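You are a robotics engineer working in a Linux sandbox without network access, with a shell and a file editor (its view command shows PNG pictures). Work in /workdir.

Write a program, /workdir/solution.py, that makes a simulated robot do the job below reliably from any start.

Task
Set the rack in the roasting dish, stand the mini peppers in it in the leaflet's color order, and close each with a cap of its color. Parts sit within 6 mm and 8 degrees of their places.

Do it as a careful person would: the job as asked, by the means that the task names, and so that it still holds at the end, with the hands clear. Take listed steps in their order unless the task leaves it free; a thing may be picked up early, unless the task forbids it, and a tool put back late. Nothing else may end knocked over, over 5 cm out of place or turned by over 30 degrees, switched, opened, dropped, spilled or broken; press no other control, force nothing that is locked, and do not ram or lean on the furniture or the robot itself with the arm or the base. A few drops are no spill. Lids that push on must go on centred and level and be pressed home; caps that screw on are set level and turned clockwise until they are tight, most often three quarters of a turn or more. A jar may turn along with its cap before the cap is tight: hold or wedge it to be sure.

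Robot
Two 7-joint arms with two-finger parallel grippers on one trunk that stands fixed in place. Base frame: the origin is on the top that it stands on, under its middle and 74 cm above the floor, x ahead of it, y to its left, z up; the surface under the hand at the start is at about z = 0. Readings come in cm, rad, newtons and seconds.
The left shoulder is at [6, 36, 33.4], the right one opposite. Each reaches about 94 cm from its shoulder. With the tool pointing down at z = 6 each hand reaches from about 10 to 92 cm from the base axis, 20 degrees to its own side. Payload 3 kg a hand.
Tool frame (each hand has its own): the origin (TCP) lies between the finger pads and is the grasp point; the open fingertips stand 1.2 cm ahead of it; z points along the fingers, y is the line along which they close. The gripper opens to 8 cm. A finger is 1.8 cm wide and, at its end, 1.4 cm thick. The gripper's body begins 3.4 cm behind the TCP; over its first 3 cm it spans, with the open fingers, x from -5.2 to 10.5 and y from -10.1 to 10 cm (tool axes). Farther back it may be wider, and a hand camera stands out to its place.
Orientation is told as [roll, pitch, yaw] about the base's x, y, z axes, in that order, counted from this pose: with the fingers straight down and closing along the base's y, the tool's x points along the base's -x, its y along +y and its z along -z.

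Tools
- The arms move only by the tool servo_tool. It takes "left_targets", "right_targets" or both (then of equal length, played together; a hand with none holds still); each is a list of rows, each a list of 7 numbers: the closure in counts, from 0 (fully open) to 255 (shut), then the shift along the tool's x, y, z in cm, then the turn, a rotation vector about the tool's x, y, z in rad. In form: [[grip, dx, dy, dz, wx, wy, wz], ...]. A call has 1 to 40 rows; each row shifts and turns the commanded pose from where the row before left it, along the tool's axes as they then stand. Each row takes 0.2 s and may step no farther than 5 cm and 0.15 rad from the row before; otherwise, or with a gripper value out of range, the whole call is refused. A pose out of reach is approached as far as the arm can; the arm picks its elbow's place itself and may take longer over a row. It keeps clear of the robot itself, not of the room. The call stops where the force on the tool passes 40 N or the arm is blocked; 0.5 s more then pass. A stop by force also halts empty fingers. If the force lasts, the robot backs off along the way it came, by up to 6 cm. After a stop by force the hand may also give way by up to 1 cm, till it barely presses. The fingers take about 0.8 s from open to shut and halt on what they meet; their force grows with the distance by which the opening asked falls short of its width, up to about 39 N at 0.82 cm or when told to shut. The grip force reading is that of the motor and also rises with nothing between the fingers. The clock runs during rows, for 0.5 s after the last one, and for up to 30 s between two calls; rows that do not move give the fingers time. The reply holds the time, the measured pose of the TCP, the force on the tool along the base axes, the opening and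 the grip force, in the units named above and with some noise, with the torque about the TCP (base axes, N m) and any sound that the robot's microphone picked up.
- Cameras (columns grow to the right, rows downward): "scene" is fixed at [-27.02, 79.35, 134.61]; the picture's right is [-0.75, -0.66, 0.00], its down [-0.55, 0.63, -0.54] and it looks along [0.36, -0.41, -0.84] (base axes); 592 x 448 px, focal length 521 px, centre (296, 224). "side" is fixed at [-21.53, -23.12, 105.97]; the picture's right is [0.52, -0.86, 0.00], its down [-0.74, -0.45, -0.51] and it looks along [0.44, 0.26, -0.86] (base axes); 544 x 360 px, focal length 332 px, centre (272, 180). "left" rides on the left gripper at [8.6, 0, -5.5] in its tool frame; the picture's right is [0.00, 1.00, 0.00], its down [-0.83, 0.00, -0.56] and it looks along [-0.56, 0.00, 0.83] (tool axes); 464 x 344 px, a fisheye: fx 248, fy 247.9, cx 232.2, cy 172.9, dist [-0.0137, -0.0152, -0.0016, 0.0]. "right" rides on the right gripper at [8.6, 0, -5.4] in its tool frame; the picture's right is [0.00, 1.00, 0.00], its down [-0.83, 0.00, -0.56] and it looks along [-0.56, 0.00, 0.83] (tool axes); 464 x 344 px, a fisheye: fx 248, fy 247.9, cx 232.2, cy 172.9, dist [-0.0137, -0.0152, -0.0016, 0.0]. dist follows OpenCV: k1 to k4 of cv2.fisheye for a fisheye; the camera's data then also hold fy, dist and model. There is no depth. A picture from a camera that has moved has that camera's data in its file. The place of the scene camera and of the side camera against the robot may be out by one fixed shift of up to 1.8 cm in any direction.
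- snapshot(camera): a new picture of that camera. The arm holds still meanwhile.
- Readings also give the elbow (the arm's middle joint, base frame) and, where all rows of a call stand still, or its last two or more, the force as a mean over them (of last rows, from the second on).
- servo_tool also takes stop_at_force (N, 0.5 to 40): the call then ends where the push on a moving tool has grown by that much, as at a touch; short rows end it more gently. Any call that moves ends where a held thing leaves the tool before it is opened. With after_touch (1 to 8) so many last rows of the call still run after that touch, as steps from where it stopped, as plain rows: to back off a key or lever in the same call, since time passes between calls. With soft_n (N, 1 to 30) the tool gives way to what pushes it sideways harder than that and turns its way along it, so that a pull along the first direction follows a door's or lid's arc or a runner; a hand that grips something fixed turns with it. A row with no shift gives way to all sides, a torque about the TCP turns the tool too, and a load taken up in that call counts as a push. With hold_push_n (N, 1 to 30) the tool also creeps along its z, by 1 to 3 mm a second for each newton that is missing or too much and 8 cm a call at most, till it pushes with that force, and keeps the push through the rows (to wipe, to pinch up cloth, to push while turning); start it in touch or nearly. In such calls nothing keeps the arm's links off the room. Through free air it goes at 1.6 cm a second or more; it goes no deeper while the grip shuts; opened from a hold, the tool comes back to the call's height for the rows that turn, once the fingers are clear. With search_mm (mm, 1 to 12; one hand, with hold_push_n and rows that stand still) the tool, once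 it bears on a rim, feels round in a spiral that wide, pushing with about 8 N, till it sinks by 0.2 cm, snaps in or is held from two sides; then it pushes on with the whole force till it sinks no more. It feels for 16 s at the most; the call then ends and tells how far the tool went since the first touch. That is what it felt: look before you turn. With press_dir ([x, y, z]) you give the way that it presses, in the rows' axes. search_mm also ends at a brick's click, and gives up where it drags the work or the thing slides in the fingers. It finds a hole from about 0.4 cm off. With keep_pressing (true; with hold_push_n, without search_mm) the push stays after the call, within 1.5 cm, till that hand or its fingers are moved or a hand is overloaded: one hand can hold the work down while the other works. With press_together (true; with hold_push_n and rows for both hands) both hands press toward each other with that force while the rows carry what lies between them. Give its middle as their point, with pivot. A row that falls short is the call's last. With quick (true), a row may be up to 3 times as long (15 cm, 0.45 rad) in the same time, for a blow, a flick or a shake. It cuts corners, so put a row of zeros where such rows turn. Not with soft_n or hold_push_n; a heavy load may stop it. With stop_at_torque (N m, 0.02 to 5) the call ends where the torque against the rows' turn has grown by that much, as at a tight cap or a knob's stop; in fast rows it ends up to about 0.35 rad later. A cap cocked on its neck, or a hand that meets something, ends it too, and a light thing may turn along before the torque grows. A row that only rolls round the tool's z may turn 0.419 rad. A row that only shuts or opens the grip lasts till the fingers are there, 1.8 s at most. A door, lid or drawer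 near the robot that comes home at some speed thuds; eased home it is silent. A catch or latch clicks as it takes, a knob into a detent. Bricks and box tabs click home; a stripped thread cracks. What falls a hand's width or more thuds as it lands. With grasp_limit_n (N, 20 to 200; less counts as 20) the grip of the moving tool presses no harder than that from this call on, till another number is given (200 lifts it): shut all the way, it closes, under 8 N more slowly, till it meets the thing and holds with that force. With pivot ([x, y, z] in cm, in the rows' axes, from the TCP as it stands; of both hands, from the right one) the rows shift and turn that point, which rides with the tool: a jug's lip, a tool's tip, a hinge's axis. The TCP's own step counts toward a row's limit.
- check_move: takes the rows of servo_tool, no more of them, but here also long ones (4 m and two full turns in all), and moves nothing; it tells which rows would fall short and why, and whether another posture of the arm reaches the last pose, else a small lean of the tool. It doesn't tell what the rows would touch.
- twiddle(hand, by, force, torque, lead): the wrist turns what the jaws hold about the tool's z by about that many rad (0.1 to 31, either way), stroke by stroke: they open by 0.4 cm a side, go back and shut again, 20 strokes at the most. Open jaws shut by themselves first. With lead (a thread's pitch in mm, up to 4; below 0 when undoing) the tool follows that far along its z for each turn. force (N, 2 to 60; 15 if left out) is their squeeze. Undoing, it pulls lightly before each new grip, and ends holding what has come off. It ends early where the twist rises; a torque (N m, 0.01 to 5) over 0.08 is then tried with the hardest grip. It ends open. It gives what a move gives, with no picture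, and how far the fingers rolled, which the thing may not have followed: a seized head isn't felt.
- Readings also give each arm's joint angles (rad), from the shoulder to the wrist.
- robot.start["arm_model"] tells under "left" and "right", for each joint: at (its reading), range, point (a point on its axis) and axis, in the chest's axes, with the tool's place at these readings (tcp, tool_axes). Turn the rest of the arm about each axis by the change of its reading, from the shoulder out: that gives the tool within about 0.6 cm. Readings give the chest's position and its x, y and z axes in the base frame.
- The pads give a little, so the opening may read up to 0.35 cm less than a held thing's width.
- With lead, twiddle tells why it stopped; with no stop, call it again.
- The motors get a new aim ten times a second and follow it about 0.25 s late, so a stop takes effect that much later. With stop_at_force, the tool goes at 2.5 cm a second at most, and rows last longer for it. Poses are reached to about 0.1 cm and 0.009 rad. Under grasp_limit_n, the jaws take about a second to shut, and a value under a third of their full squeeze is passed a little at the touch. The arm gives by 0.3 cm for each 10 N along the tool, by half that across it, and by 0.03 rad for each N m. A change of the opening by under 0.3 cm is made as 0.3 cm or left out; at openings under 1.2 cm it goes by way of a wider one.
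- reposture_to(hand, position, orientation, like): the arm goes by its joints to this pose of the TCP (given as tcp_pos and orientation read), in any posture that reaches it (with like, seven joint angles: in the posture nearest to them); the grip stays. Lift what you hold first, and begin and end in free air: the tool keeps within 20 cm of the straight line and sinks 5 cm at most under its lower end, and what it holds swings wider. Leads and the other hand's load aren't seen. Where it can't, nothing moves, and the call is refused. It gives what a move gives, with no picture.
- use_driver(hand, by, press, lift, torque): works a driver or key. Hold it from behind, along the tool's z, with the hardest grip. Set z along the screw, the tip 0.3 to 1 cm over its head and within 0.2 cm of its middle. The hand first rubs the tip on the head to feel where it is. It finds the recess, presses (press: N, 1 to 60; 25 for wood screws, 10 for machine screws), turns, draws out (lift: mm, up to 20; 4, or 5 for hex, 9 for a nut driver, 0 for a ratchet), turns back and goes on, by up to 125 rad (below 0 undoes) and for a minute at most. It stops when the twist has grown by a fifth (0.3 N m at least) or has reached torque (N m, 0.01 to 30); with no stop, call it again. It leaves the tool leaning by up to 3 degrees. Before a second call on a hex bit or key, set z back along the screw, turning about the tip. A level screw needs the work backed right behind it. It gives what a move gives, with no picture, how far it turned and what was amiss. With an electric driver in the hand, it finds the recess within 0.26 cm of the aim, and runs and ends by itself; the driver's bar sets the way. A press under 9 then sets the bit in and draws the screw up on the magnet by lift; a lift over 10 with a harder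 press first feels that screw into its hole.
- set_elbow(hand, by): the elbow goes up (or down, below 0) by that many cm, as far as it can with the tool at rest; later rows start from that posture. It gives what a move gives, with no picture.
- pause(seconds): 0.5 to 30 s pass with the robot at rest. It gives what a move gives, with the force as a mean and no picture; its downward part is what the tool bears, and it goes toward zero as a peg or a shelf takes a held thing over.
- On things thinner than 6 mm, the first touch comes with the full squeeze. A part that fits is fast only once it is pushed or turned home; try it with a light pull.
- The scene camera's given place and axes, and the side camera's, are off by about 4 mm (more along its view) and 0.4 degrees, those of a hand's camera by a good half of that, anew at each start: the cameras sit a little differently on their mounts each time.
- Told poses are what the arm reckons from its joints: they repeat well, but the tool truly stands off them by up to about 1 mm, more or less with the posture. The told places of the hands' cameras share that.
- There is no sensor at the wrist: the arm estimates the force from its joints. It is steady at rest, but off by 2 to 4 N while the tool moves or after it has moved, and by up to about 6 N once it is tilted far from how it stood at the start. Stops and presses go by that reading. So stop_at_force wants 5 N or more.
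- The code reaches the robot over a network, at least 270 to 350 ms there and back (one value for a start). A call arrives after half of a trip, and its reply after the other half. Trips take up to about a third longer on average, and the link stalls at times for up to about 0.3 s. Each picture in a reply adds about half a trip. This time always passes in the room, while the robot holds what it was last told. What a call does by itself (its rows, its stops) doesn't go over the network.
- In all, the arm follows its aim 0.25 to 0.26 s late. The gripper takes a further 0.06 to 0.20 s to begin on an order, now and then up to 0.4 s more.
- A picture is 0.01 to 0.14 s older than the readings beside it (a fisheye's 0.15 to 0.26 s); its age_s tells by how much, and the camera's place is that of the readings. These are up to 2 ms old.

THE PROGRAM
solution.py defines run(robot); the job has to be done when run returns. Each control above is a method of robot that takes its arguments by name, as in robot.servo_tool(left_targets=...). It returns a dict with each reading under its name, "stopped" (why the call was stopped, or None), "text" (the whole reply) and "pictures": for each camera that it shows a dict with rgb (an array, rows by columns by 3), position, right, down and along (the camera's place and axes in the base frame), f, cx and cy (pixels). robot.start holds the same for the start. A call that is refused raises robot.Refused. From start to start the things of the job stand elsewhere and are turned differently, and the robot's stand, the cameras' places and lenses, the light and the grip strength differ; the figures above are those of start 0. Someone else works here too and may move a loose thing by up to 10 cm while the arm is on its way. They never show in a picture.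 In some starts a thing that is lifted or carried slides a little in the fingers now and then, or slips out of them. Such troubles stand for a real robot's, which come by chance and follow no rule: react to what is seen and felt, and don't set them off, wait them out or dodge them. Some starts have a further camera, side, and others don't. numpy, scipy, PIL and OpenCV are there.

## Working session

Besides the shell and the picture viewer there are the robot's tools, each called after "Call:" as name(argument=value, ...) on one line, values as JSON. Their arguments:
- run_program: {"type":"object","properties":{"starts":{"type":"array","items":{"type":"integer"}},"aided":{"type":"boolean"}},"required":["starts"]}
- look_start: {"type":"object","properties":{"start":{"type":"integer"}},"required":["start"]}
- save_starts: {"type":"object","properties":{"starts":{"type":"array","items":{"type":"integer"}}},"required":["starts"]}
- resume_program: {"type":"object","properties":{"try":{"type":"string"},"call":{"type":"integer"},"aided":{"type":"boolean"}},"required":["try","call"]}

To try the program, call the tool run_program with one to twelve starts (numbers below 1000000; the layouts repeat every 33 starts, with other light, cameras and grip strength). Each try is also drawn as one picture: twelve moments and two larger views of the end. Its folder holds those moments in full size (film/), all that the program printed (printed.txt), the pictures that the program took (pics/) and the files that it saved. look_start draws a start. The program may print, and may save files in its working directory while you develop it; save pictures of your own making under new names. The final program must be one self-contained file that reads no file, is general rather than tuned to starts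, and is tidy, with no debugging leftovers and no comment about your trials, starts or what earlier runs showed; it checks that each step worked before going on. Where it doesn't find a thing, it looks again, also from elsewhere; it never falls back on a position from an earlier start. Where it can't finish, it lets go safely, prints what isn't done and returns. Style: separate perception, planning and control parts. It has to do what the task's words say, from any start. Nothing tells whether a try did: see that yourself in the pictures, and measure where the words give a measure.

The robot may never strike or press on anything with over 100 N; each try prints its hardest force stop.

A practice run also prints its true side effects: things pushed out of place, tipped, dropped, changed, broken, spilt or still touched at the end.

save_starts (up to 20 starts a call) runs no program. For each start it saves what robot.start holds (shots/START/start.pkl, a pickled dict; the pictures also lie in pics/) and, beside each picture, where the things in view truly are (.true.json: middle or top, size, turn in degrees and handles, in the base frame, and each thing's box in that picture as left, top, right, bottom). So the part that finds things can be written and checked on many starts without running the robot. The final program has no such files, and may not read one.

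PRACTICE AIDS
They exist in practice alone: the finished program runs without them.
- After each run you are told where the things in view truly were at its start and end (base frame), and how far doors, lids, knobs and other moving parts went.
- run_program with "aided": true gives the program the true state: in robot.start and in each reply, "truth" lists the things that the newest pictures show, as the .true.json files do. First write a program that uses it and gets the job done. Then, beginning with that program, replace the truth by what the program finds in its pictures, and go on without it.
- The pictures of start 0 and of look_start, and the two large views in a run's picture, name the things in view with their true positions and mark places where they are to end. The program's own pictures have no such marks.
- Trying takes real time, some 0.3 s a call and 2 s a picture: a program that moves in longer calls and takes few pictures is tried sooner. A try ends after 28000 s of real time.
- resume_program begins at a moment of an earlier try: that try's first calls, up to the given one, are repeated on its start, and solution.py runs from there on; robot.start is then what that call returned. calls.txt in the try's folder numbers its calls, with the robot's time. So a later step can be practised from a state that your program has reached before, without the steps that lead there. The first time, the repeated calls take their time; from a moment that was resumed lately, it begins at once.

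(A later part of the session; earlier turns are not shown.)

```bash
cd /workdir && cat src/00_head.py src/10_model.py src/40_arm.py
```

```text
"""Dish of stuffed peppers: rack into the dish, peppers into the rack, caps onto the peppers.

The file has four parts: perception (hand-camera pictures to poses), planning (postures, grasps
and collision-free paths), control (moves and grips that are checked) and the job itself.
Lengths are in cm and angles in rad, in the base frame unless a comment says otherwise.
"""
from dataclasses import dataclass, field, replace

import cv2
import numpy as np
from scipy.ndimage import map_coordinates
from scipy.sparse.csgraph import dijkstra
from scipy.spatial.transform import Rotation

HANDS = ("left", "right")
UP = np.array([0.0, 0.0, 1.0])
TOOL_DOWN = np.diag([-1.0, 1.0, -1.0])


class StepFailed(Exception):
    """A step did not work out; the job looks again and goes on from what it sees."""


# ----------------------------------------------------------------------------------------------
# Geometry
# ----------------------------------------------------------------------------------------------

def unit(v):
    return v / (np.linalg.norm(v, axis=-1, keepdims=True) + 1e-12)


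def dot(a, b):
    return np.sum(a * b, axis=-1)


def turn(axis, angle):
    """Rotation matrices about one unit axis, for any array of angles."""
    x, y, z = axis
    cross = np.array([[0.0, -z, y], [z, 0.0, -x], [-y, x, 0.0]])
    angle = np.asarray(angle, float)[..., None, None]
    return np.eye(3) + np.sin(angle) * cross + (1 - np.cos(angle)) * (cross @ cross)


def pose(position=(0, 0, 0), rotation=np.eye(3)):
    """Homogeneous transforms from positions and rotation matrices (broadcast together)."""
    position, rotation = np.asarray(position, float), np.asarray(rotation, float)
    out = np.zeros(np.broadcast_shapes(position.shape[:-1], rotation.shape[:-2]) + (4, 4))
    out[..., :3, :3], out[..., :3, 3], out[..., 3, 3] = rotation, position, 1.0
    return out


def flat_pose(x, y, yaw, z=0.0):
    return pose((x, y, z), turn(UP, yaw))


def axis_pose(position, axis):
    """A pose with its z along the axis and, unless that is upright, its y level."""
    axis = unit(np.asarray(axis, float))
    heading = turn(UP, np.arctan2(axis[1], axis[0]))
    return pose(position, heading @ turn((0, 1, 0), np.arccos(np.clip(axis[2], -1, 1))))


def nudged(T, change):
    """The pose shifted by change[:3] and turned about its own origin by change[3:]."""
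    change = np.asarray(change, float)
    return pose(T[:3, 3] + change[..., :3], Rotation.from_rotvec(change[..., 3:]).as_matrix() @ T[:3, :3])


def raised(T, height):
    out = np.array(T)
    out[..., 2, 3] += height
    return out


def apply(T, points):
    return np.asarray(points, float) @ np.swapaxes(T[..., :3, :3], -1, -2) + T[..., None, :3, 3]


def to_local(T, points):
    return (np.asarray(points, float) - T[:3, 3]) @ T[:3, :3]


def yaw_of(T):
    return np.arctan2(T[1, 0], T[0, 0])


def tilt_of(T):
    return np.arccos(np.clip(T[2, 2], -1, 1))


def angle_about(axis, start, end):
    """The turn about the axis that takes one direction closest to another."""
    return np.arctan2(dot(np.cross(start, end), axis), dot(start, end) - dot(start, axis) * dot(end, axis))


def grid(*axes):
    return np.stack(np.meshgrid(*axes, indexing="ij"), -1).reshape(-1, len(axes)).astype(float)


def circle(count):
    angles = np.arange(count) * 2 * np.pi / count
    return np.stack([np.cos(angles), np.sin(angles), np.zeros(count)], -1)


# ----------------------------------------------------------------------------------------------
# The things of the job
# ----------------------------------------------------------------------------------------------

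COLOURS = ("red", "orange", "yellow", "green")

DISH_HALF, DISH_RIM, DISH_FLOOR, DISH_WALL = (17.25, 9.5), 3.4, 0.4, 0.3
RACK_HALF, RACK_TOP = (16.65, 8.9), 2.4
KNOB_RADIUS, KNOB_TOP = 0.87, 5.0
HOLES, HOLE_RADIUS = grid((4.3, -4.3), (12.0, 4.0, -4.0, -12.0))[:, ::-1], 2.55
BOARD_HALF, BOARD_TOP = (15.5, 8.5), 1.0
SHEET_WIDTH, SHEET_HEIGHT, SHEET_LEAN, SHEET_FOOT = 42.0, 29.7, np.radians(25), 20.0


@dataclass(frozen=True, eq=False)
class Shape:
    """A round part. Its origin is the middle of its bottom, and its z points to its top."""
    name: str
    profile: np.ndarray     # (height, radius) of the coloured skin
    height: float
    middle: float           # height of the skin's middle
    width: float            # opening of the fingers that hold it
    grip_height: float      # where the pads take it


PEPPER = Shape("pepper", np.array([(0.0, 1.3), (0.3, 1.8), (1.0, 2.15), (2.5, 2.42), (4.2, 2.55), (5.6, 2.55)]),
               height=5.6, middle=2.9, width=4.85, grip_height=3.9)
CAP = Shape("cap", np.array([(0.7, 2.4), (1.1, 2.38), (1.6, 2.05), (1.95, 1.4)]),
            height=3.9, middle=1.2, width=4.5, grip_height=1.2)
MOUTH_RADIUS, STUFFING_TOP = 2.05, 4.8
PLUG_HEIGHT, STEM_RADIUS = 0.7, 0.4


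@dataclass(eq=False)
class Part:
    shape: Shape
    colour: str
    pose: np.ndarray
    score: float = 0.0      # how well it matched the pictures, up to 1

    @property
    def centre(self):
        return self.pose[:3, 3] + self.shape.middle * self.pose[:3, 2]

    def __str__(self):
        return f"{self.colour} {self.shape.name}"


@dataclass
class World:
    """What is known of the table. Dish, rack and boards have their x along their long side."""
    corner: np.ndarray = field(default_factory=lambda: np.array([66.0, -51.0]))
    leaflet: np.ndarray = None
    dish: np.ndarray = None
    rack: np.ndarray = None
    boards: list = field(default_factory=list)
    parts: list = field(default_factory=list)


# ----------------------------------------------------------------------------------------------
# Planning: the arms and the room as solids
# ----------------------------------------------------------------------------------------------

def balls(points, radius):
    points = np.atleast_2d(np.asarray(points, float))
    return np.c_[points, np.full(len(points), radius)]


def hand_balls(gap):
    """The gripper as balls (x, y, z, radius) in the tool frame, at a given opening."""
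    finger = np.vstack([balls(grid((-0.6, 0.0, 0.6), (0.35, 1.15), (0.9, 0.0)), 0.4),
                        balls(grid((-0.5, 0.5), (1.45,), (-1.0,)), 0.55),
                        balls(grid((-0.5, 0.5), (1.95,), (-1.9, -2.9)), 0.7)]) + (0, gap / 2, 0, 0)
    return np.vstack([
        finger, finger * (1, -1, 1, 1),
        balls(grid((-0.9, 0.9), np.linspace(-9.2, 9.2, 13), (-4.6,)), 1.2),
        balls(grid((0.0,), np.linspace(-7.8, 7.8, 7), (-6.6, -9.0)), 2.9),
        balls(grid((-4.6, -3.4), (-1.1, 0.0, 1.1), (-4.7, -6.3, -7.8)), 0.75),
        balls(grid((9.2,), (-1.0, 0.0, 1.0), (-5.3,)), 0.75),
        balls(grid((9.3,), (-0.6, 0.6), (-6.5,)), 1.9),
        balls([(6.6, 0, -8.0), (4.6, 0, -9.0)], 1.1),
        balls([(0, 5.0, -14.0), (0, 7.6, -13.7), (0, -8.5, -12.0)], 2.4),
        balls([(0, 0, -14.0)], 5.0)])


class Arm:
    """Kinematics of one arm, for arrays of postures."""

    def __init__(self, start, hand):
        model = start["arm_model"][hand]
        chest = pose(start["chest position"], np.array(start["chest axes"], float).T)
        self.limits = np.array(model["range"], float)
        self.points = apply(chest, model["point"])
        self.axes = unit(np.array(model["axis"], float) @ chest[:3, :3].T)
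        self.tool = chest @ pose(model["tcp"], np.array(model["tool_axes"], float).T)
        self.tool, self.points, self.axes = self.forward(-np.array(model["at"], float))
        self.shoulder = self.points[0]

    def forward(self, q):
        """The tool's pose, and each joint's point and axis."""
        q = np.asarray(q, float)
        T, points, axes = pose(np.zeros(q.shape[:-1] + (3,))), [], []
        for joint, (point, axis) in enumerate(zip(self.points, self.axes)):
            points.append(T[..., :3, :3] @ point + T[..., :3, 3])
            axes.append(T[..., :3, :3] @ axis)
            R = turn(axis, q[..., joint])
            T = T @ pose(point - R @ point, R)
        return T @ self.tool, np.stack(points, -2), np.stack(axes, -2)

    def link_balls(self, q):
        """The arm's links from the shoulder to the wrist as balls, and the tool's pose."""
        tool, points, axes = self.forward(q)
        shoulder, top, elbow, wrist, flange = (points[..., j, :] for j in (0, 2, 3, 4, 6))
        mirror = np.sign(self.axes[4, 2])
        across, bend, fore, side = (mirror * axes[..., j, :] for j in (1, 3, 4, 5))
        along = tool[..., :3, 2]
        spots = [(shoulder + 6.5 * across, 6.4), (shoulder - 6.5 * across, 6.4),
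                 (0.58 * shoulder + 0.42 * top, 6.2), (0.28 * shoulder + 0.72 * top, 6.2),
                 (elbow + 5.2 * bend, 6.0), (elbow - 5.2 * bend, 6.0),
                 (wrist - 29 * fore, 6.2), (wrist - 22 * fore + 1.5 * side, 6.0),
                 (wrist - 15 * fore + 6.0 * side, 4.6), (wrist - 8 * fore + 8.0 * side, 4.2),
                 (wrist + 7.0 * side, 6.0), (wrist, 5.4),
                 (flange - 9.0 * along, 5.4), (flange - 14.5 * along, 5.6)]
        centres = np.stack([centre for centre, _ in spots], -2)
        radii = np.broadcast_to([radius for _, radius in spots], centres.shape[:-1])
        return np.concatenate([centres, radii[..., None]], -1), tool

    def slack(self, q):
        """How far each posture is from its nearest joint limit; the elbow's counts threefold."""
        room = np.minimum(q - self.limits[:, 0], self.limits[:, 1] - q)
        return np.min(room * (1, 1, 1, 3, 1, 1, 1), -1)

    def postures(self, tools, rolls=36):
        """All postures for each tool pose, the last joint swept: (index of the pose, posture)."""
        S, E, W = self.points[0], self.points[3], self.points[4]
        a = self.axes
        index = np.repeat(np.arange(len(tools)), rolls)
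        q7 = np.tile(np.linspace(*(self.limits[6] + (0.15, -0.15)), rolls), len(tools))
        R7 = turn(a[6], -q7)
        link6 = tools[index] @ np.linalg.inv(self.tool) @ pose(self.points[6] - R7 @ self.points[6], R7)
        reach = S - (link6[:, :3, :3] @ W + link6[:, :3, 3])
        upper, lower = np.linalg.norm(S - E), np.linalg.norm(W - E)
        inner = (upper ** 2 + lower ** 2 - dot(reach, reach)) / (2 * upper * lower)
        q4 = (angle_about(a[3], W - E, S - E) - np.arccos(np.clip(inner, -1, 1))) % (2 * np.pi)
        R4 = turn(a[3], q4)
        back = unit((S - E) @ R4 - (W - E))
        side, toward = link6[:, :3, :3] @ a[5], unit(reach)
        level = toward - dot(toward, side)[:, None] * side
        cosine = dot(back, a[4]) / np.linalg.norm(level, axis=-1)
        solvable = (np.abs(inner) < 1) & (np.abs(cosine) < 1)
        sine = np.sqrt(1 - np.clip(cosine, -1, 1) ** 2)

        def frame(u, v):
            normal = unit(np.cross(u, v))
            return np.stack([np.broadcast_to(u, normal.shape), normal, np.cross(u, normal)], -1)

        found = []
        for wrist_flip in (1, -1):
            fore = cosine[:, None] * unit(level) + wrist_flip * sine[:, None] * np.cross(side, unit(level))
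            link4 = frame(fore, toward) @ np.swapaxes(frame(a[4], back), 1, 2)
            wrist = np.swapaxes(link4, 1, 2) @ link6[:, :3, :3]
            q5 = angle_about(a[4], a[5], wrist @ a[5])
            q6 = angle_about(a[5], a[4], turn(a[4], -q5) @ wrist @ a[4])
            link3 = link4 @ np.swapaxes(R4, 1, 2)
            upper_axis = link3 @ a[2]
            for shoulder_flip in (1, -1):
                q2 = shoulder_flip * np.arccos(np.clip(dot(upper_axis, a[2]), -1, 1))
                q1 = angle_about(a[0], turn(a[1], q2) @ a[2], upper_axis)
                q3 = angle_about(a[2], a[1], turn(a[1], -q2) @ turn(a[0], -q1) @ link3 @ a[1])
                q = np.stack([q1, q2, q3, q4, q5, q6, q7], -1)
                keep = solvable & (self.slack(q) > 0.1)
                found.append((index[keep], q[keep]))
        return tuple(np.concatenate(column) for column in zip(*found))

    def follow(self, q, goals, steps=5):
        """The postures on straight tool paths to the goals, with the least joint motion."""
        q, track = np.array(q, float), []
        for step in range(steps + 1):
            tool, points, axes = self.forward(q)
            shift = goals[:, :3, 3] - tool[:, :3, 3]
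            spin = Rotation.from_matrix(goals[:, :3, :3] @ np.swapaxes(tool[:, :3, :3], 1, 2)).as_rotvec()
            J = np.concatenate([np.cross(axes, tool[:, None, :3, 3] - points) / 30, axes], -1)
            error = np.c_[shift / 30, spin] / max(steps - step, 1)
            gram = np.swapaxes(J, 1, 2) @ J + 1e-4 * np.eye(6)
            q = q + (J @ np.linalg.solve(gram, error[..., None]))[..., 0]
            track.append(q)
        return np.stack(track, 1)
```

```bash
cd /workdir && cat src/45_solids.py src/50_plan.py src/70_control.py
```

```text
class Solid:
    """A box, or with a radius a box or cylinder that is rounded about its z."""

    def __init__(self, frame, centre, half, radius=0.0):
        self.frame, self.half, self.radius = frame @ pose(centre), np.array(half, float), radius
        self.extent = np.abs(self.frame[:3, :3]) @ (self.half + (radius, radius, 0))

    def distance(self, points):
        over = np.abs(to_local(self.frame, points)) - self.half
        x, y, z = over[..., 0], over[..., 1], over[..., 2]
        side = np.hypot(np.maximum(x, 0), np.maximum(y, 0)) + np.minimum(np.maximum(x, y), 0) - self.radius
        return np.hypot(np.maximum(side, 0), np.maximum(z, 0)) + np.minimum(np.maximum(side, z), 0)


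def clearance(solids, spheres, limit=6.0):
    """The least distance, up to the limit, between the solids and each set of balls."""
    centres, radii = spheres[..., :3], spheres[..., 3]
    least = np.full(radii.shape, limit)
    if radii.size == 0:
        return least.min(-1)
    sets = tuple(range(radii.ndim - 1))
    low, high = (centres - radii[..., None]).min(sets), (centres + radii[..., None]).max(sets)
    for solid in solids:
        middle, reach = solid.frame[:3, 3], solid.extent + limit
        near = np.all((low < middle + reach) & (high > middle - reach), -1)
        if near.any():
            least[..., near] = np.minimum(least[..., near], solid.distance(centres[..., near, :]) - radii[..., near])
    return least.min(-1)


def placed(T, spheres):
    centres = apply(T, spheres[:, :3])
    return np.concatenate([centres, np.broadcast_to(spheres[:, 3:], centres.shape[:-1] + (1,))], -1)


def part_solids(part):
    if part.shape is PEPPER:
        return [Solid(part.pose, (0, 0, 3.4), (0, 0, 2.2), 2.6), Solid(part.pose, (0, 0, 0.6), (0, 0, 0.6), 2.1)]
    return [Solid(part.pose, (0, 0, 0.8), (0, 0, 0.8), 2.45), Solid(part.pose, (0, 0, 1.8), (0, 0, 0.25), 1.9),
            Solid(part.pose, (0, 0, 2.9), (0, 0, 1.0), 0.7)]


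def rack_solids(rack):
    return [Solid(rack, (0, 0, RACK_TOP / 2), (*RACK_HALF, RACK_TOP / 2)),
            Solid(rack, (0, 0, KNOB_TOP / 2), (0, 0, KNOB_TOP / 2), KNOB_RADIUS)]


def dish_solids(dish):
    (long, wide), high, wall = DISH_HALF, DISH_RIM / 2, DISH_WALL / 2
    solids = [Solid(dish, (0, 0, DISH_FLOOR / 2), (long, wide, DISH_FLOOR / 2))]
    for side in (1, -1):
        solids += [Solid(dish, (0, side * (wide - wall), high), (long, wall, high)),
                   Solid(dish, (side * (long - wall), 0, high), (wall, wide, high)),
                   Solid(dish, (side * (long + 1.5), 0, high), (1.5, 4.3, high))]
    return solids


def leaflet_solids(leaflet):
    """The sheet, the back and the foot of the leaflet's stand; its frame has x pointing into it."""
    half = SHEET_WIDTH / 2 + 0.3
    sheet = leaflet @ pose(rotation=turn((0, 1, 0), SHEET_LEAN))
    return [Solid(sheet, (1.0, 0, SHEET_HEIGHT / 2), (1.3, half, SHEET_HEIGHT / 2 + 0.3)),
            Solid(leaflet, (SHEET_FOOT - 4.5, 0, 13.0), (4.5, half, 13.0)),
            Solid(leaflet, (SHEET_FOOT / 2 + 2, 0, 4.0), (SHEET_FOOT / 2 - 2, half, 4.0))]


def room_solids(world):
    """The table, the two walls and the camera pole between the arms."""
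    wall_x, wall_y = world.corner
    pole = axis_pose((0.8, 0, 0), (-0.185, 0, 1))
    return [Solid(pose(), (0, 0, -50), (300, 300, 50)),
            Solid(pose(), (wall_x + 50, 0, 0), (50, 300, 300)),
            Solid(pose(), (0, wall_y - 50, 0), (300, 50, 300)),
            Solid(pole, (0, 0, 55), (0, 0, 55), 3.5),
            Solid(pose(), (-1, 0, 5.5), (3, 0, 5.5), 5.0)]


def base_solids(arm):
    foot = pose((*arm.shoulder[:2], 0))
    return [Solid(foot, (0, 0, 15), (0, 0, 15), 6.0), Solid(foot, (-4, 0, 6), (4, 0, 6), 7.0),
            Solid(foot, (-5, 0, 1.5), (6, 5, 1.5), 4.8)]


def world_solids(world, without=()):
    """Everything on and round the table, but for the parts named (or "rack")."""
    solids = room_solids(world)
    if world.leaflet is None:
        solids.append(Solid(pose((41, 20, 0), turn((0, 1, 0), SHEET_LEAN)), (10, 0, 15), (10, 40, 15)))
        solids.append(Solid(pose(), (0, 0, 4), (300, 300, 4)))
    else:
        solids += leaflet_solids(world.leaflet)
    if world.dish is not None:
        solids += dish_solids(world.dish)
    if world.rack is not None and "rack" not in without:
        solids += rack_solids(world.rack)
    solids += [Solid(board, (0, 0, BOARD_TOP / 2), (*BOARD_HALF, BOARD_TOP / 2)) for board in world.boards]
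    for part in world.parts:
        if part not in without:
            solids += part_solids(part)
    return solids


# ----------------------------------------------------------------------------------------------
# Planning: postures and paths
# ----------------------------------------------------------------------------------------------

LINK_MARGIN, SELF_MARGIN, PATH_MARGIN = 1.5, 1.0, 2.0
JOINT_WEIGHTS = np.array([1.0, 1.0, 1.0, 1.0, 0.7, 0.7, 0.5])
CAMERA_MOUNT = pose((8.6, 0, -5.5), np.array([(0, 1, 0), (-0.827, 0, -0.562), (-0.562, 0, 0.827)]).T)


def travel(q_from, q_to):
    return np.linalg.norm((q_from - q_to) * JOINT_WEIGHTS, axis=-1)


class Space:
    """The free space of one arm, with the other arm standing still."""

    def __init__(self, arms, hand, postures, solids):
        other = HANDS[1 - HANDS.index(hand)]
        links, tool = arms[other].link_balls(postures[other])
        self.hand, self.arm, self.q = hand, arms[hand], postures[hand]
        self.column = base_solids(self.arm)
        self.solids = (solids + base_solids(arms[other])
                       + [Solid(pose(), ball[:3], (0, 0, 0.85 * ball[3]), ball[3]) for ball in links]
                       + [Solid(tool, (3.0, 0, -7.5), (8.3, 10.4, 8.8))])

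    def hand_room(self, tools, spheres):
        return clearance(self.solids + self.column, placed(tools, spheres))

    def arm_room(self, q):
        """How far the links keep from the room and from the arm itself, beyond their margins."""
        links, tool = self.arm.link_balls(q)
        outline = np.vstack([balls(grid((0,), (-7.6, 0, 7.6), (-6.5,)), 3.4), balls([(9.2, 0, -6.4)], 2.1),
                             balls([(0, 7.6, -13.7)], 2.4)])
        far_end = np.concatenate([links[..., 10:, :], placed(tool, outline)], -2)
        apart = far_end[..., :, None, :] - links[..., None, :4, :] * (1, 1, 1, -1)
        own = np.min(np.linalg.norm(apart[..., :3], axis=-1) - apart[..., 3], (-1, -2))
        own = np.minimum(own, clearance(self.column, links[..., 8:, :]))
        return np.minimum(clearance(self.solids, links) - LINK_MARGIN, own - SELF_MARGIN)

    def strain(self, q, room):
        """The cost of a posture: near an obstacle, near a joint limit or with the wrist twisted."""
        return (0.25 * np.maximum(3.0 - room, 0) ** 2 + 6.0 * np.maximum(0.4 - self.arm.slack(q), 0)
                + 0.15 * (q[..., 2] ** 2 + q[..., 4] ** 2))

    def stances(self, tools, rolls=36):
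        """The free postures for the tool poses: (index of the pose, posture, cost)."""
        index, q = self.arm.postures(tools, rolls)
        room = self.arm_room(q)
        free = room > 0
        return index[free], q[free], self.strain(q[free], room[free])

    def passable(self, q_from, q_to, spheres, margin, keep_level):
        q = np.linspace(q_from, q_to, 3 + int(np.abs(q_to - q_from).max() / 0.035))
        tools = self.arm.forward(q)[0]
        points = tools[:, :3, 3]
        if points[:, 2].min() < points[[0, -1], 2].min() - 4.0:
            return False
        if np.linalg.norm(points - np.linspace(points[0], points[-1], len(q)), axis=1).max() > 17.0:
            return False
        if keep_level and dot(tools[:, 2, :3], tools[0, 2, :3]).min() < np.cos(keep_level):
            return False
        room = self.arm_room(q)
        if room.min() < min(0.0, room[0] - 0.1, room[-1] - 0.1):
            return False
        room = self.hand_room(tools, spheres)
        return room.min() >= min(margin, room[0] - 0.1, room[-1] - 0.1)

    def route(self, goal, spheres, rng, barred=(), keep_level=None):
        """Postures to go through, joint by joint, from the present one to the goal; or None."""
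        ends = np.array([self.q, goal])
        tools = self.arm.forward(ends)[0]
        lifted = [self.arm.follow(ends, raised(tools, height))[:, -1] for height in (6, 14, 24)]
        for spread in (0.15, 0.35, 0.7):
            anchors = np.concatenate([ends] + lifted)
            share = rng.random((160, 1))
            extra = (share * anchors[0::2][rng.integers(4, size=160)]
                     + (1 - share) * anchors[1::2][rng.integers(4, size=160)] + rng.normal(0, spread, (160, 7)))
            extra = np.concatenate(lifted + [extra])
            free = (self.arm.slack(extra) > 0.1) & (self.arm_room(extra) > 0.5)
            free &= self.hand_room(self.arm.forward(extra)[0], spheres) > PATH_MARGIN + 0.5
            nodes = np.concatenate([ends, extra[free][:70]])
            path = self.search(nodes, spheres, barred, keep_level)
            if path is not None:
                return path
        return None

    def search(self, nodes, spheres, barred, keep_level):
        """The shortest way from node 0 to node 1; edges are checked only once they are on it."""
        lengths = travel(nodes[:, None], nodes[None]) + 0.4
        for q_from, q_to in barred:
            lengths[np.outer(travel(nodes, q_from) < 0.1, travel(nodes, q_to) < 0.1)] = np.inf
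        checked = set()
        for _ in range(150):
            before = dijkstra(np.where(np.isfinite(lengths), lengths, 0), indices=0, return_predecessors=True)[1]
            if before[1] < 0:
                return None
            path = [1]
            while path[0] != 0:
                path.insert(0, before[path[0]])
            for edge in zip(path, path[1:]):
                if edge not in checked and not self.passable(*nodes[list(edge)], spheres, PATH_MARGIN, keep_level):
                    lengths[edge] = lengths[edge[::-1]] = np.inf
                    break
                checked.add(edge)
            else:
                return nodes[path[1:]]
        return None

    def lookouts(self, target, distance, spheres, slant=0.0, heading=None, away_from=None, count=4):
        """Postures, best first, whose camera sees the target from about that distance.

        slant is the angle of the line of sight from the vertical; heading, if given, is the way
        that the camera faces; away_from is a point that the camera should keep well off.
        """
        headings = np.arange(16) * np.pi / 8 if heading is None else heading + np.array([0, -0.2, 0.2])
        options = grid(headings, slant + np.array([0, -0.25, 0.25]), (1.0, 1.25, 1.6))
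        facing = turn(UP, options[:, 0])
        sight = facing @ turn((0, 1, 0), -options[:, 1]) @ -UP
        pitch = np.radians(34 - 8) - options[:, 1]
        tools = pose(rotation=facing @ turn((0, 1, 0), pitch) @ TOOL_DOWN)
        eyes = np.asarray(target) - sight * distance * options[:, 2:]
        tools[:, :3, 3] = eyes - tools[:, :3, :3] @ CAMERA_MOUNT[:3, 3]
        cost = 4.0 * np.abs(options[:, 1] - slant) + 4.0 * (options[:, 2] - 1)
        if heading is not None:
            cost += 3.0 * np.abs(options[:, 0] - heading)
        if away_from is not None:
            cost += 12.0 * np.maximum(dot(-sight, unit(np.asarray(away_from) - target)) - 0.75, 0)
        free = np.flatnonzero(self.hand_room(tools, spheres) > PATH_MARGIN + 1.0)
        index, q, strain = self.stances(tools[free], rolls=24)
        total = cost[free[index]] + strain + travel(q, self.q)
        return distinct(q[np.argsort(total)], count)


def distinct(postures, count):
    """The first few postures that differ clearly from each other."""
    chosen = []
    while len(postures) and len(chosen) < count:
        chosen.append(postures[0])
        postures = postures[travel(postures, postures[0]) > 0.5]
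    return chosen


# ----------------------------------------------------------------------------------------------
# Control
# ----------------------------------------------------------------------------------------------

FULL_GAP, SHUT = 8.0, 255


class Control:
    """Moves the arms and the fingers, and checks that they went where they were sent."""

    def __init__(self, robot):
        self.robot = robot
        self.arms = {hand: Arm(robot.start, hand) for hand in HANDS}
        self.state = robot.start
        self.closure = dict.fromkeys(HANDS, 0)

    def tool(self, hand):
        rotation = Rotation.from_euler("xyz", self.state[f"{hand}_orientation"]).as_matrix() @ TOOL_DOWN
        return pose(self.state[f"{hand}_tcp_pos"], rotation)

    def postures(self):
        return {hand: np.array(self.state[f"{hand}_joint angles"], float) for hand in HANDS}

    def gap(self, hand):
        return self.state[f"{hand}_finger_gap"]

    def picture(self, hand):
        return self.robot.snapshot(camera=hand)["pictures"][hand]

    def servo(self, hand, rows, **options):
        self.state = self.robot.servo_tool(**{f"{hand}_targets": [[float(v) for v in row] for row in rows]}, **options)
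        return self.state["stopped"]

    def rows_to(self, hand, goal, step):
        now = self.tool(hand)
        shift = goal[:3, 3] - now[:3, 3]
        spin = Rotation.from_matrix(now[:3, :3].T @ goal[:3, :3]).as_rotvec()
        count = int(np.clip(np.ceil(max(np.linalg.norm(shift) / step, np.linalg.norm(spin) / 0.1)), 1, 38))
        frames = now[:3, :3] @ Rotation.from_rotvec(np.outer(np.arange(count) / count, spin)).as_matrix()
        return [[self.closure[hand], *(shift / count) @ frame, *spin / count] for frame in frames]

    def slide(self, hand, goal, step=2.0, touch=None):
        """Move the tool in a straight line. Returns whether it got there untouched."""
        options = {"stop_at_force": touch} if touch else {}
        stopped = self.servo(hand, self.rows_to(hand, goal, step), **options)
        return not stopped and np.linalg.norm(self.tool(hand)[:3, 3] - goal[:3, 3]) < 0.5

    def repose(self, hand, q):
        """Go to the posture by the joints. Returns False if the robot refuses that."""
        goal = self.arms[hand].forward(q)[0]
        orientation = Rotation.from_matrix(goal[:3, :3] @ TOOL_DOWN).as_euler("xyz")
        try:
            self.state = self.robot.reposture_to(hand=hand, position=goal[:3, 3].tolist(),
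                                                 orientation=orientation.tolist(), like=q.tolist())
        except self.robot.Refused:
            return False
        return True

    def open(self, hand, gap=FULL_GAP):
        self.closure[hand] = round(SHUT * (1 - gap / FULL_GAP))
        self.servo(hand, [[self.closure[hand], 0, 0, 0, 0, 0, 0]])

    def close(self, hand, force):
        self.closure[hand] = SHUT
        self.servo(hand, [[SHUT, 0, 0, 0, 0, 0, 0]], grasp_limit_n=force)
        return self.gap(hand)
```

```bash
cd /workdir && cat dev/e4.py dev/logwrap.py dev/build.py dev/cam.py dev/wire.py dev/mont.py dev/showlog.py dev/summ.py
```

```text
def run(robot):
    C=Control(robot);W=World();rng=np.random.default_rng(0)
    def go(h,*a,**k):
        for q in Space(C.arms,h,C.postures(),world_solids(W)).lookouts(*a,spheres=hand_balls(8),**k):
            path=Space(C.arms,h,C.postures(),world_solids(W)).route(q,hand_balls(8),rng)
            if path is not None and all(C.repose(h,x) for x in path):
                C.picture(h);print(h,a,len(path),np.round(q,1),np.round(C.tool(h)[:3,3]));return
        print('NONE',h,a,k)
    go('right',(36,-28,0),42,slant=0.2,heading=0)
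    go('left',(38,18,0),42,slant=0.2,heading=0)
    go('left',(38,62,0),42,slant=0.2,heading=0)
    go('left',(48,60,2),26,slant=0.0,heading=0.5)
    go('left',(26,60,2),26,slant=-0.1,heading=1.0)
    go('left',(44,56,2),22,slant=0.6,heading=-1.2)
    go('left',(50,70,2),22,slant=0.6,heading=0.8)
    go('left',(30,19,2),28,slant=0.0,heading=-0.3)
    go('left',(48,5,6),22,slant=0.6,heading=-0.3)
    go('left',(40,55,2),35,slant=0.0,heading=0)
    go('right',(24,-22,2),28,slant=-0.1,heading=0.5)
    go('right',(36,-16,2),22,slant=0.6,heading=1.2)
    go('right',(26,-38,2),24,slant=-0.4,heading=0)
    go('right',(40,-30,2),22,slant=0.5,heading=0)
import pickle as _pk, time as _tm
_run = run
class _Logged:
    def __init__(s, r):
        s._r = r; s.start = r.start; s.Refused = r.Refused; s.log = []; s.state = r.start; s.n = 0
    def __getattr__(s, name):
        def call(**kw):
            s.n += 1
            try: rep = getattr(s._r, name)(**kw)
            except s.Refused as e:
                print('#%d REFUSED' % s.n, name, kw.get('hand'), np.round(kw.get('position', 0), 1), np.round(kw.get('like', 0), 2), e); raise
            if 'left_tcp_pos' in rep: s.state = rep
            if rep.get('stopped'): print('#%d STOP' % s.n, name, rep['stopped'][:150])
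            extra = [l for l in rep['text'].split('\n') if not l.startswith(('left', 'right', 'chest', 't:', 'head', 'taken', 'stopped'))]
            if extra: print('#%d TEXT' % s.n, extra)
            if name == 'snapshot':
                rep['state'] = {k: v for k, v in s.state.items() if k not in ('pictures', 'truth', 'text', 'arm_model')}
                s.log.append(('#%d' % s.n, kw['camera'], rep))
            return rep
        return call
def run(robot):
    global LOG
    LOG = _Logged(robot); t = _tm.process_time()
    try: _run(LOG)
    finally:
        _pk.dump(dict(start=robot.start, log=LOG.log), open('log.pkl', 'wb')); print('cpu %.0f' % (_tm.process_time() - t), 'pics', len(LOG.log))
import sys,glob
s=''.join(open(f).read() for f in sorted(glob.glob('/workdir/src/*.py'))).rstrip('\n')+'\n'
open('/workdir/dev/sol.py','w').write(s)
if len(sys.argv)>1:
    for f in sys.argv[1:]:
        if f!='final': s+='\n\n'+open(f'/workdir/dev/{f}.py').read()
    open('/workdir/solution.py','w').write(s)
import numpy as np,cv2
class Cam:
    def __init__(s,p):
        s.rgb=p['rgb'];s.pos=np.array(p['position'],float)
        M=np.array([p['right'],p['down'],p['along']],float);u,_,v=np.linalg.svd(M);s.M=u@v
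        s.f=np.array([p['f'],p.get('fy',p['f'])]);s.c=np.array([p['cx'],p['cy']]);s.k=p.get('dist') if p.get('model')=='fisheye' else None
    def proj(s,P):
        X=(np.asarray(P,float)-s.pos)@s.M.T
        if s.k is None: return X[...,:2]/np.maximum(X[...,2:],1e-3)*s.f+s.c
        r=np.linalg.norm(X[...,:2],axis=-1,keepdims=True)+1e-9;th=np.arctan2(r,X[...,2:]);t2=th*th;k=s.k
        return X[...,:2]/r*th*(1+t2*(k[0]+t2*(k[1]+t2*(k[2]+t2*k[3]))))*s.f+s.c
    def ray(s,uv):
        x=(np.asarray(uv,float)-s.c)/s.f
        if s.k is None: d=np.concatenate([x,np.ones_like(x[...,:1])],-1)
        else:
            rd=np.linalg.norm(x,axis=-1,keepdims=True)+1e-9;th=rd.copy();k=s.k
            for _ in range(8):
                t2=th*th;th=rd/(1+t2*(k[0]+t2*(k[1]+t2*(k[2]+t2*k[3]))))
            d=np.concatenate([x/rd*np.sin(th),np.cos(th)],-1)
        d=d@s.M;return d/np.linalg.norm(d,axis=-1,keepdims=True)
    def at(s,uv,z):
        d=s.ray(uv);return s.pos+d*((z-s.pos[2])/d[...,2:])
    def ortho(s,x0,x1,y0,y1,z,res,grid=0):
        xs=np.arange(x1,x0,-res);ys=np.arange(y1,y0,-res)
        X,Y=np.meshgrid(xs,ys,indexing='ij');P=np.stack([X,Y,np.full_like(X,z,dtype=float)],-1)
        uv=s.proj(P).astype(np.float32)
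        bad=((P-s.pos)@s.M[2])<0.1*np.linalg.norm(P-s.pos,axis=-1);uv[bad]=-10
        im=cv2.remap(s.rgb[:,:,::-1].copy(),uv[...,0],uv[...,1],cv2.INTER_LINEAR)
        if grid:
            for x in np.arange(np.ceil(x0/grid)*grid,x1,grid):
                r=int(round((x1-x)/res));im[r:r+1,::3]=(255,255,0);cv2.putText(im,'%g'%x,(2,r-2),0,0.4,(0,255,255),1)
            for y in np.arange(np.ceil(y0/grid)*grid,y1,grid):
                c=int(round((y1-y)/res));im[::3,c:c+1]=(255,255,0);cv2.putText(im,'%g'%y,(c+2,12),0,0.4,(0,255,255),1)
        return im
import sys,pickle;sys.path.insert(0,'dev')
from cam import *;from mont import mont
def line(im,c,a,b,col,sc):
    P=np.linspace(a,b,40);uv=(c.proj(P)+0.5)*sc-0.5;ok=((P-c.pos)@c.M[2])>0.2*np.linalg.norm(P-c.pos,axis=1)
    for i in range(39):
        if ok[i] and ok[i+1]: cv2.line(im,tuple((uv[i]*16).astype(int)),tuple((uv[i+1]*16).astype(int)),col,1,cv2.LINE_AA,4)
def box(im,c,lo,hi,col,sc):
    for ax in range(3):
        for i in (0,1):
            for j in (0,1):
                a=np.array(lo,float);o=[k for k in range(3) if k!=ax]
                a[o[0]]=(lo,hi)[i][o[0]];a[o[1]]=(lo,hi)[j][o[1]];b=a.copy();b[ax]=hi[ax];line(im,c,a,b,col,sc)
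def tri(obs):
    A=np.zeros((3,3));b=np.zeros(3)
    for c,uv in obs:
        d=c.ray(np.array(uv,float));N=np.eye(3)-np.outer(d,d);A+=N;b+=N@c.pos
    p=np.linalg.solve(A,b);return p,[np.round(c.proj(p)-uv,1) for c,uv in obs]
def shot(i,n): return Cam(pickle.load(open(f'shots/{i}/start.pkl','rb'))['pictures'][n])
def logcam(run,i):
    L=pickle.load(open(f'runs/{run}/log.pkl','rb'))['log'];return Cam(L[i][2]['pictures'][L[i][1]])
def plane(c,o,u,v,ur,vr,res,grid=1,gain=1.3):
    us=np.arange(ur[0],ur[1],res);vs=np.arange(vr[1],vr[0],-res);U,V=np.meshgrid(us,vs)
    P=np.array(o)+U[...,None]*np.array(u)+V[...,None]*np.array(v);uv=c.proj(P).astype(np.float32)
    im=cv2.convertScaleAbs(cv2.remap(c.rgb[:,:,::-1].copy(),uv[...,0],uv[...,1],cv2.INTER_CUBIC),alpha=gain)
    for x in np.arange(np.ceil(ur[0]/grid)*grid,ur[1],grid):
        k=int(round((x-ur[0])/res));im[::5,k:k+1]=(255,255,0);cv2.putText(im,'%g'%x,(k+2,12),0,0.4,(0,255,255),1)
    for y in np.arange(np.ceil(vr[0]/grid)*grid,vr[1],grid):
        k=int(round((vr[1]-y)/res));im[k:k+1,::5]=(255,255,0);cv2.putText(im,'%g'%y,(2,k-2),0,0.4,(0,255,255),1)
    return im
import cv2,sys,numpy as np
def mont(files,cols,out,scale=1.0,labels=None):
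    ims=[]
    for k,f in enumerate(files):
        im=cv2.imread(f) if isinstance(f,str) else f
        if im is None: continue
        im=cv2.resize(im,None,fx=scale,fy=scale,interpolation=cv2.INTER_CUBIC if scale>1 else cv2.INTER_AREA)
        if labels: cv2.putText(im,str(labels[k]),(4,18),0,0.6,(0,255,255),2)
        ims.append(im)
    h=max(i.shape[0] for i in ims); w=max(i.shape[1] for i in ims)
    rows=(len(ims)+cols-1)//cols
    M=np.zeros((rows*h,cols*w,3),np.uint8)
    for k,i in enumerate(ims):
        M[k//cols*h:k//cols*h+i.shape[0],k%cols*w:k%cols*w+i.shape[1]]=i
    cv2.imwrite(out,M)
if __name__=='__main__':
    mont(sys.argv[4:],int(sys.argv[2]),sys.argv[1],float(sys.argv[3]),[f.split('/')[-1][:12] for f in sys.argv[4:]])
import sys,pickle,cv2;sys.path.insert(0,'dev')
from mont import mont
L=pickle.load(open(sys.argv[1]+'/log.pkl','rb'))['log']
sel=[int(a) for a in sys.argv[4:]] or range(len(L))
mont([L[i][2]['pictures'][L[i][1]]['rgb'][:,:,::-1].copy() for i in sel],int(sys.argv[2]),'view/a.png',float(sys.argv[3]),[f'{i} {L[i][0]}' for i in sel])
print([(i,l[0]) for i,l in enumerate(L)])
import pickle,json,glob,collections
for i in range(33):
    s=pickle.load(open(f'shots/{i}/start.pkl','rb'))
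    th={}
    for f in glob.glob(f'shots/{i}/pics/*.true.json'):
        for t in json.load(open(f))['things']:
            th[(t['name'],tuple(t['centre']))]=t
    print('==',i,list(s['pictures']),s['left_tcp_pos'],s['right_tcp_pos'],s['chest position'], s['left_orientation'])
    for t in th.values():
        if 'mini' not in t['name'] and 'cap' not in t['name']:
            print('   ',t['name'],t['centre'],t['size'],t['yaw'],t['tilt'])
    for k in ('mini','cap'):
        L=[t for t in th.values() if k in t['name']]
        print('   ',k,len(L),set(tuple(t['size']) for t in L),' '.join(f"{t['name'][0]}({t['centre'][0]:.0f},{t['centre'][1]:.0f},{t['foot_top_z'][0]}{',T%d'%t['tilt'] if t['tilt'] else ''})" for t in L))
```

```bash
cd /workdir && python3 dev/showlog.py runs/007_start4 4 0.9 && cp view/a.png view/b.png && python3 dev/showlog.py runs/007_start17 4 0.9 && cat runs/007_start4/printed.txt
```

```text
[(0, '#2'), (1, '#5'), (2, '#7'), (3, '#9'), (4, '#11'), (5, '#13'), (6, '#16'), (7, '#20'), (8, '#22'), (9, '#25'), (10, '#27'), (11, '#29'), (12, '#31'), (13, '#33')]
[(0, '#2'), (1, '#5'), (2, '#7'), (3, '#9'), (4, '#11'), (5, '#13'), (6, '#16'), (7, '#20'), (8, '#22'), (9, '#25'), (10, '#27'), (11, '#29'), (12, '#31'), (13, '#33')]
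right ((36, -28, 0), 42) 1 [-0.5 -0.8  0.7  2.6  0.4  1.5 -0.2] [ 35. -28.  34.]
left ((38, 18, 0), 42) 2 [ 0.  -0.5  0.4  2.5  0.3  1.4  0.3] [37. 18. 34.]
left ((38, 62, 0), 42) 1 [-0.1 -0.4 -0.5  2.4 -0.3  1.3 -0.4] [37. 62. 34.]
left ((48, 60, 2), 26) 1 [-0.1 -0.2 -0.4  2.2 -0.1  1.3  0. ] [45. 59. 35.]
left ((26, 60, 2), 26) 1 [-0.6  0.1 -0.3  2.4  0.1  1.3  0. ] [30. 66. 19.]
left ((44, 56, 2), 22) 1 [ 0.3 -0.2 -1.   2.5 -0.   0.7 -1.8] [42. 62. 21.]
left ((50, 70, 2), 22) 2 [ 0.1  0.4 -0.8  2.1  0.4  0.9  0. ] [50. 70. 16.]
left ((30, 19, 2), 28) 3 [ 1.2 -0.2 -0.7  2.5 -0.   1.2  0.3] [35. 17. 21.]
left ((48, 5, 6), 22) 1 [ 0.9 -0.2 -0.2  2.6 -0.2  0.6  0.5] [42.  7. 24.]
left ((40, 55, 2), 35) 2 [ 1.1 -0.2 -1.4  2.2 -0.3  1.4 -0.2] [45. 55. 28.]
right ((24, -22, 2), 28) 1 [-0.7 -0.7  1.3  2.6  0.5  1.5 -0.4] [ 30. -19.  21.]
right ((36, -16, 2), 22) 1 [-0.6 -0.6  1.4  2.7  0.8  0.8 -1.1] [ 36. -16.  16.]
right ((26, -38, 2), 24) 1 [-1.2 -0.4  1.3  2.7  0.3  1.2 -0.4] [ 33. -37.  16.]
right ((40, -30, 2), 22) 1 [-0.7 -0.6  1.1  2.9  0.9  0.7 -0.4] [ 38. -30.  16.]
cpu 1 pics 14
```

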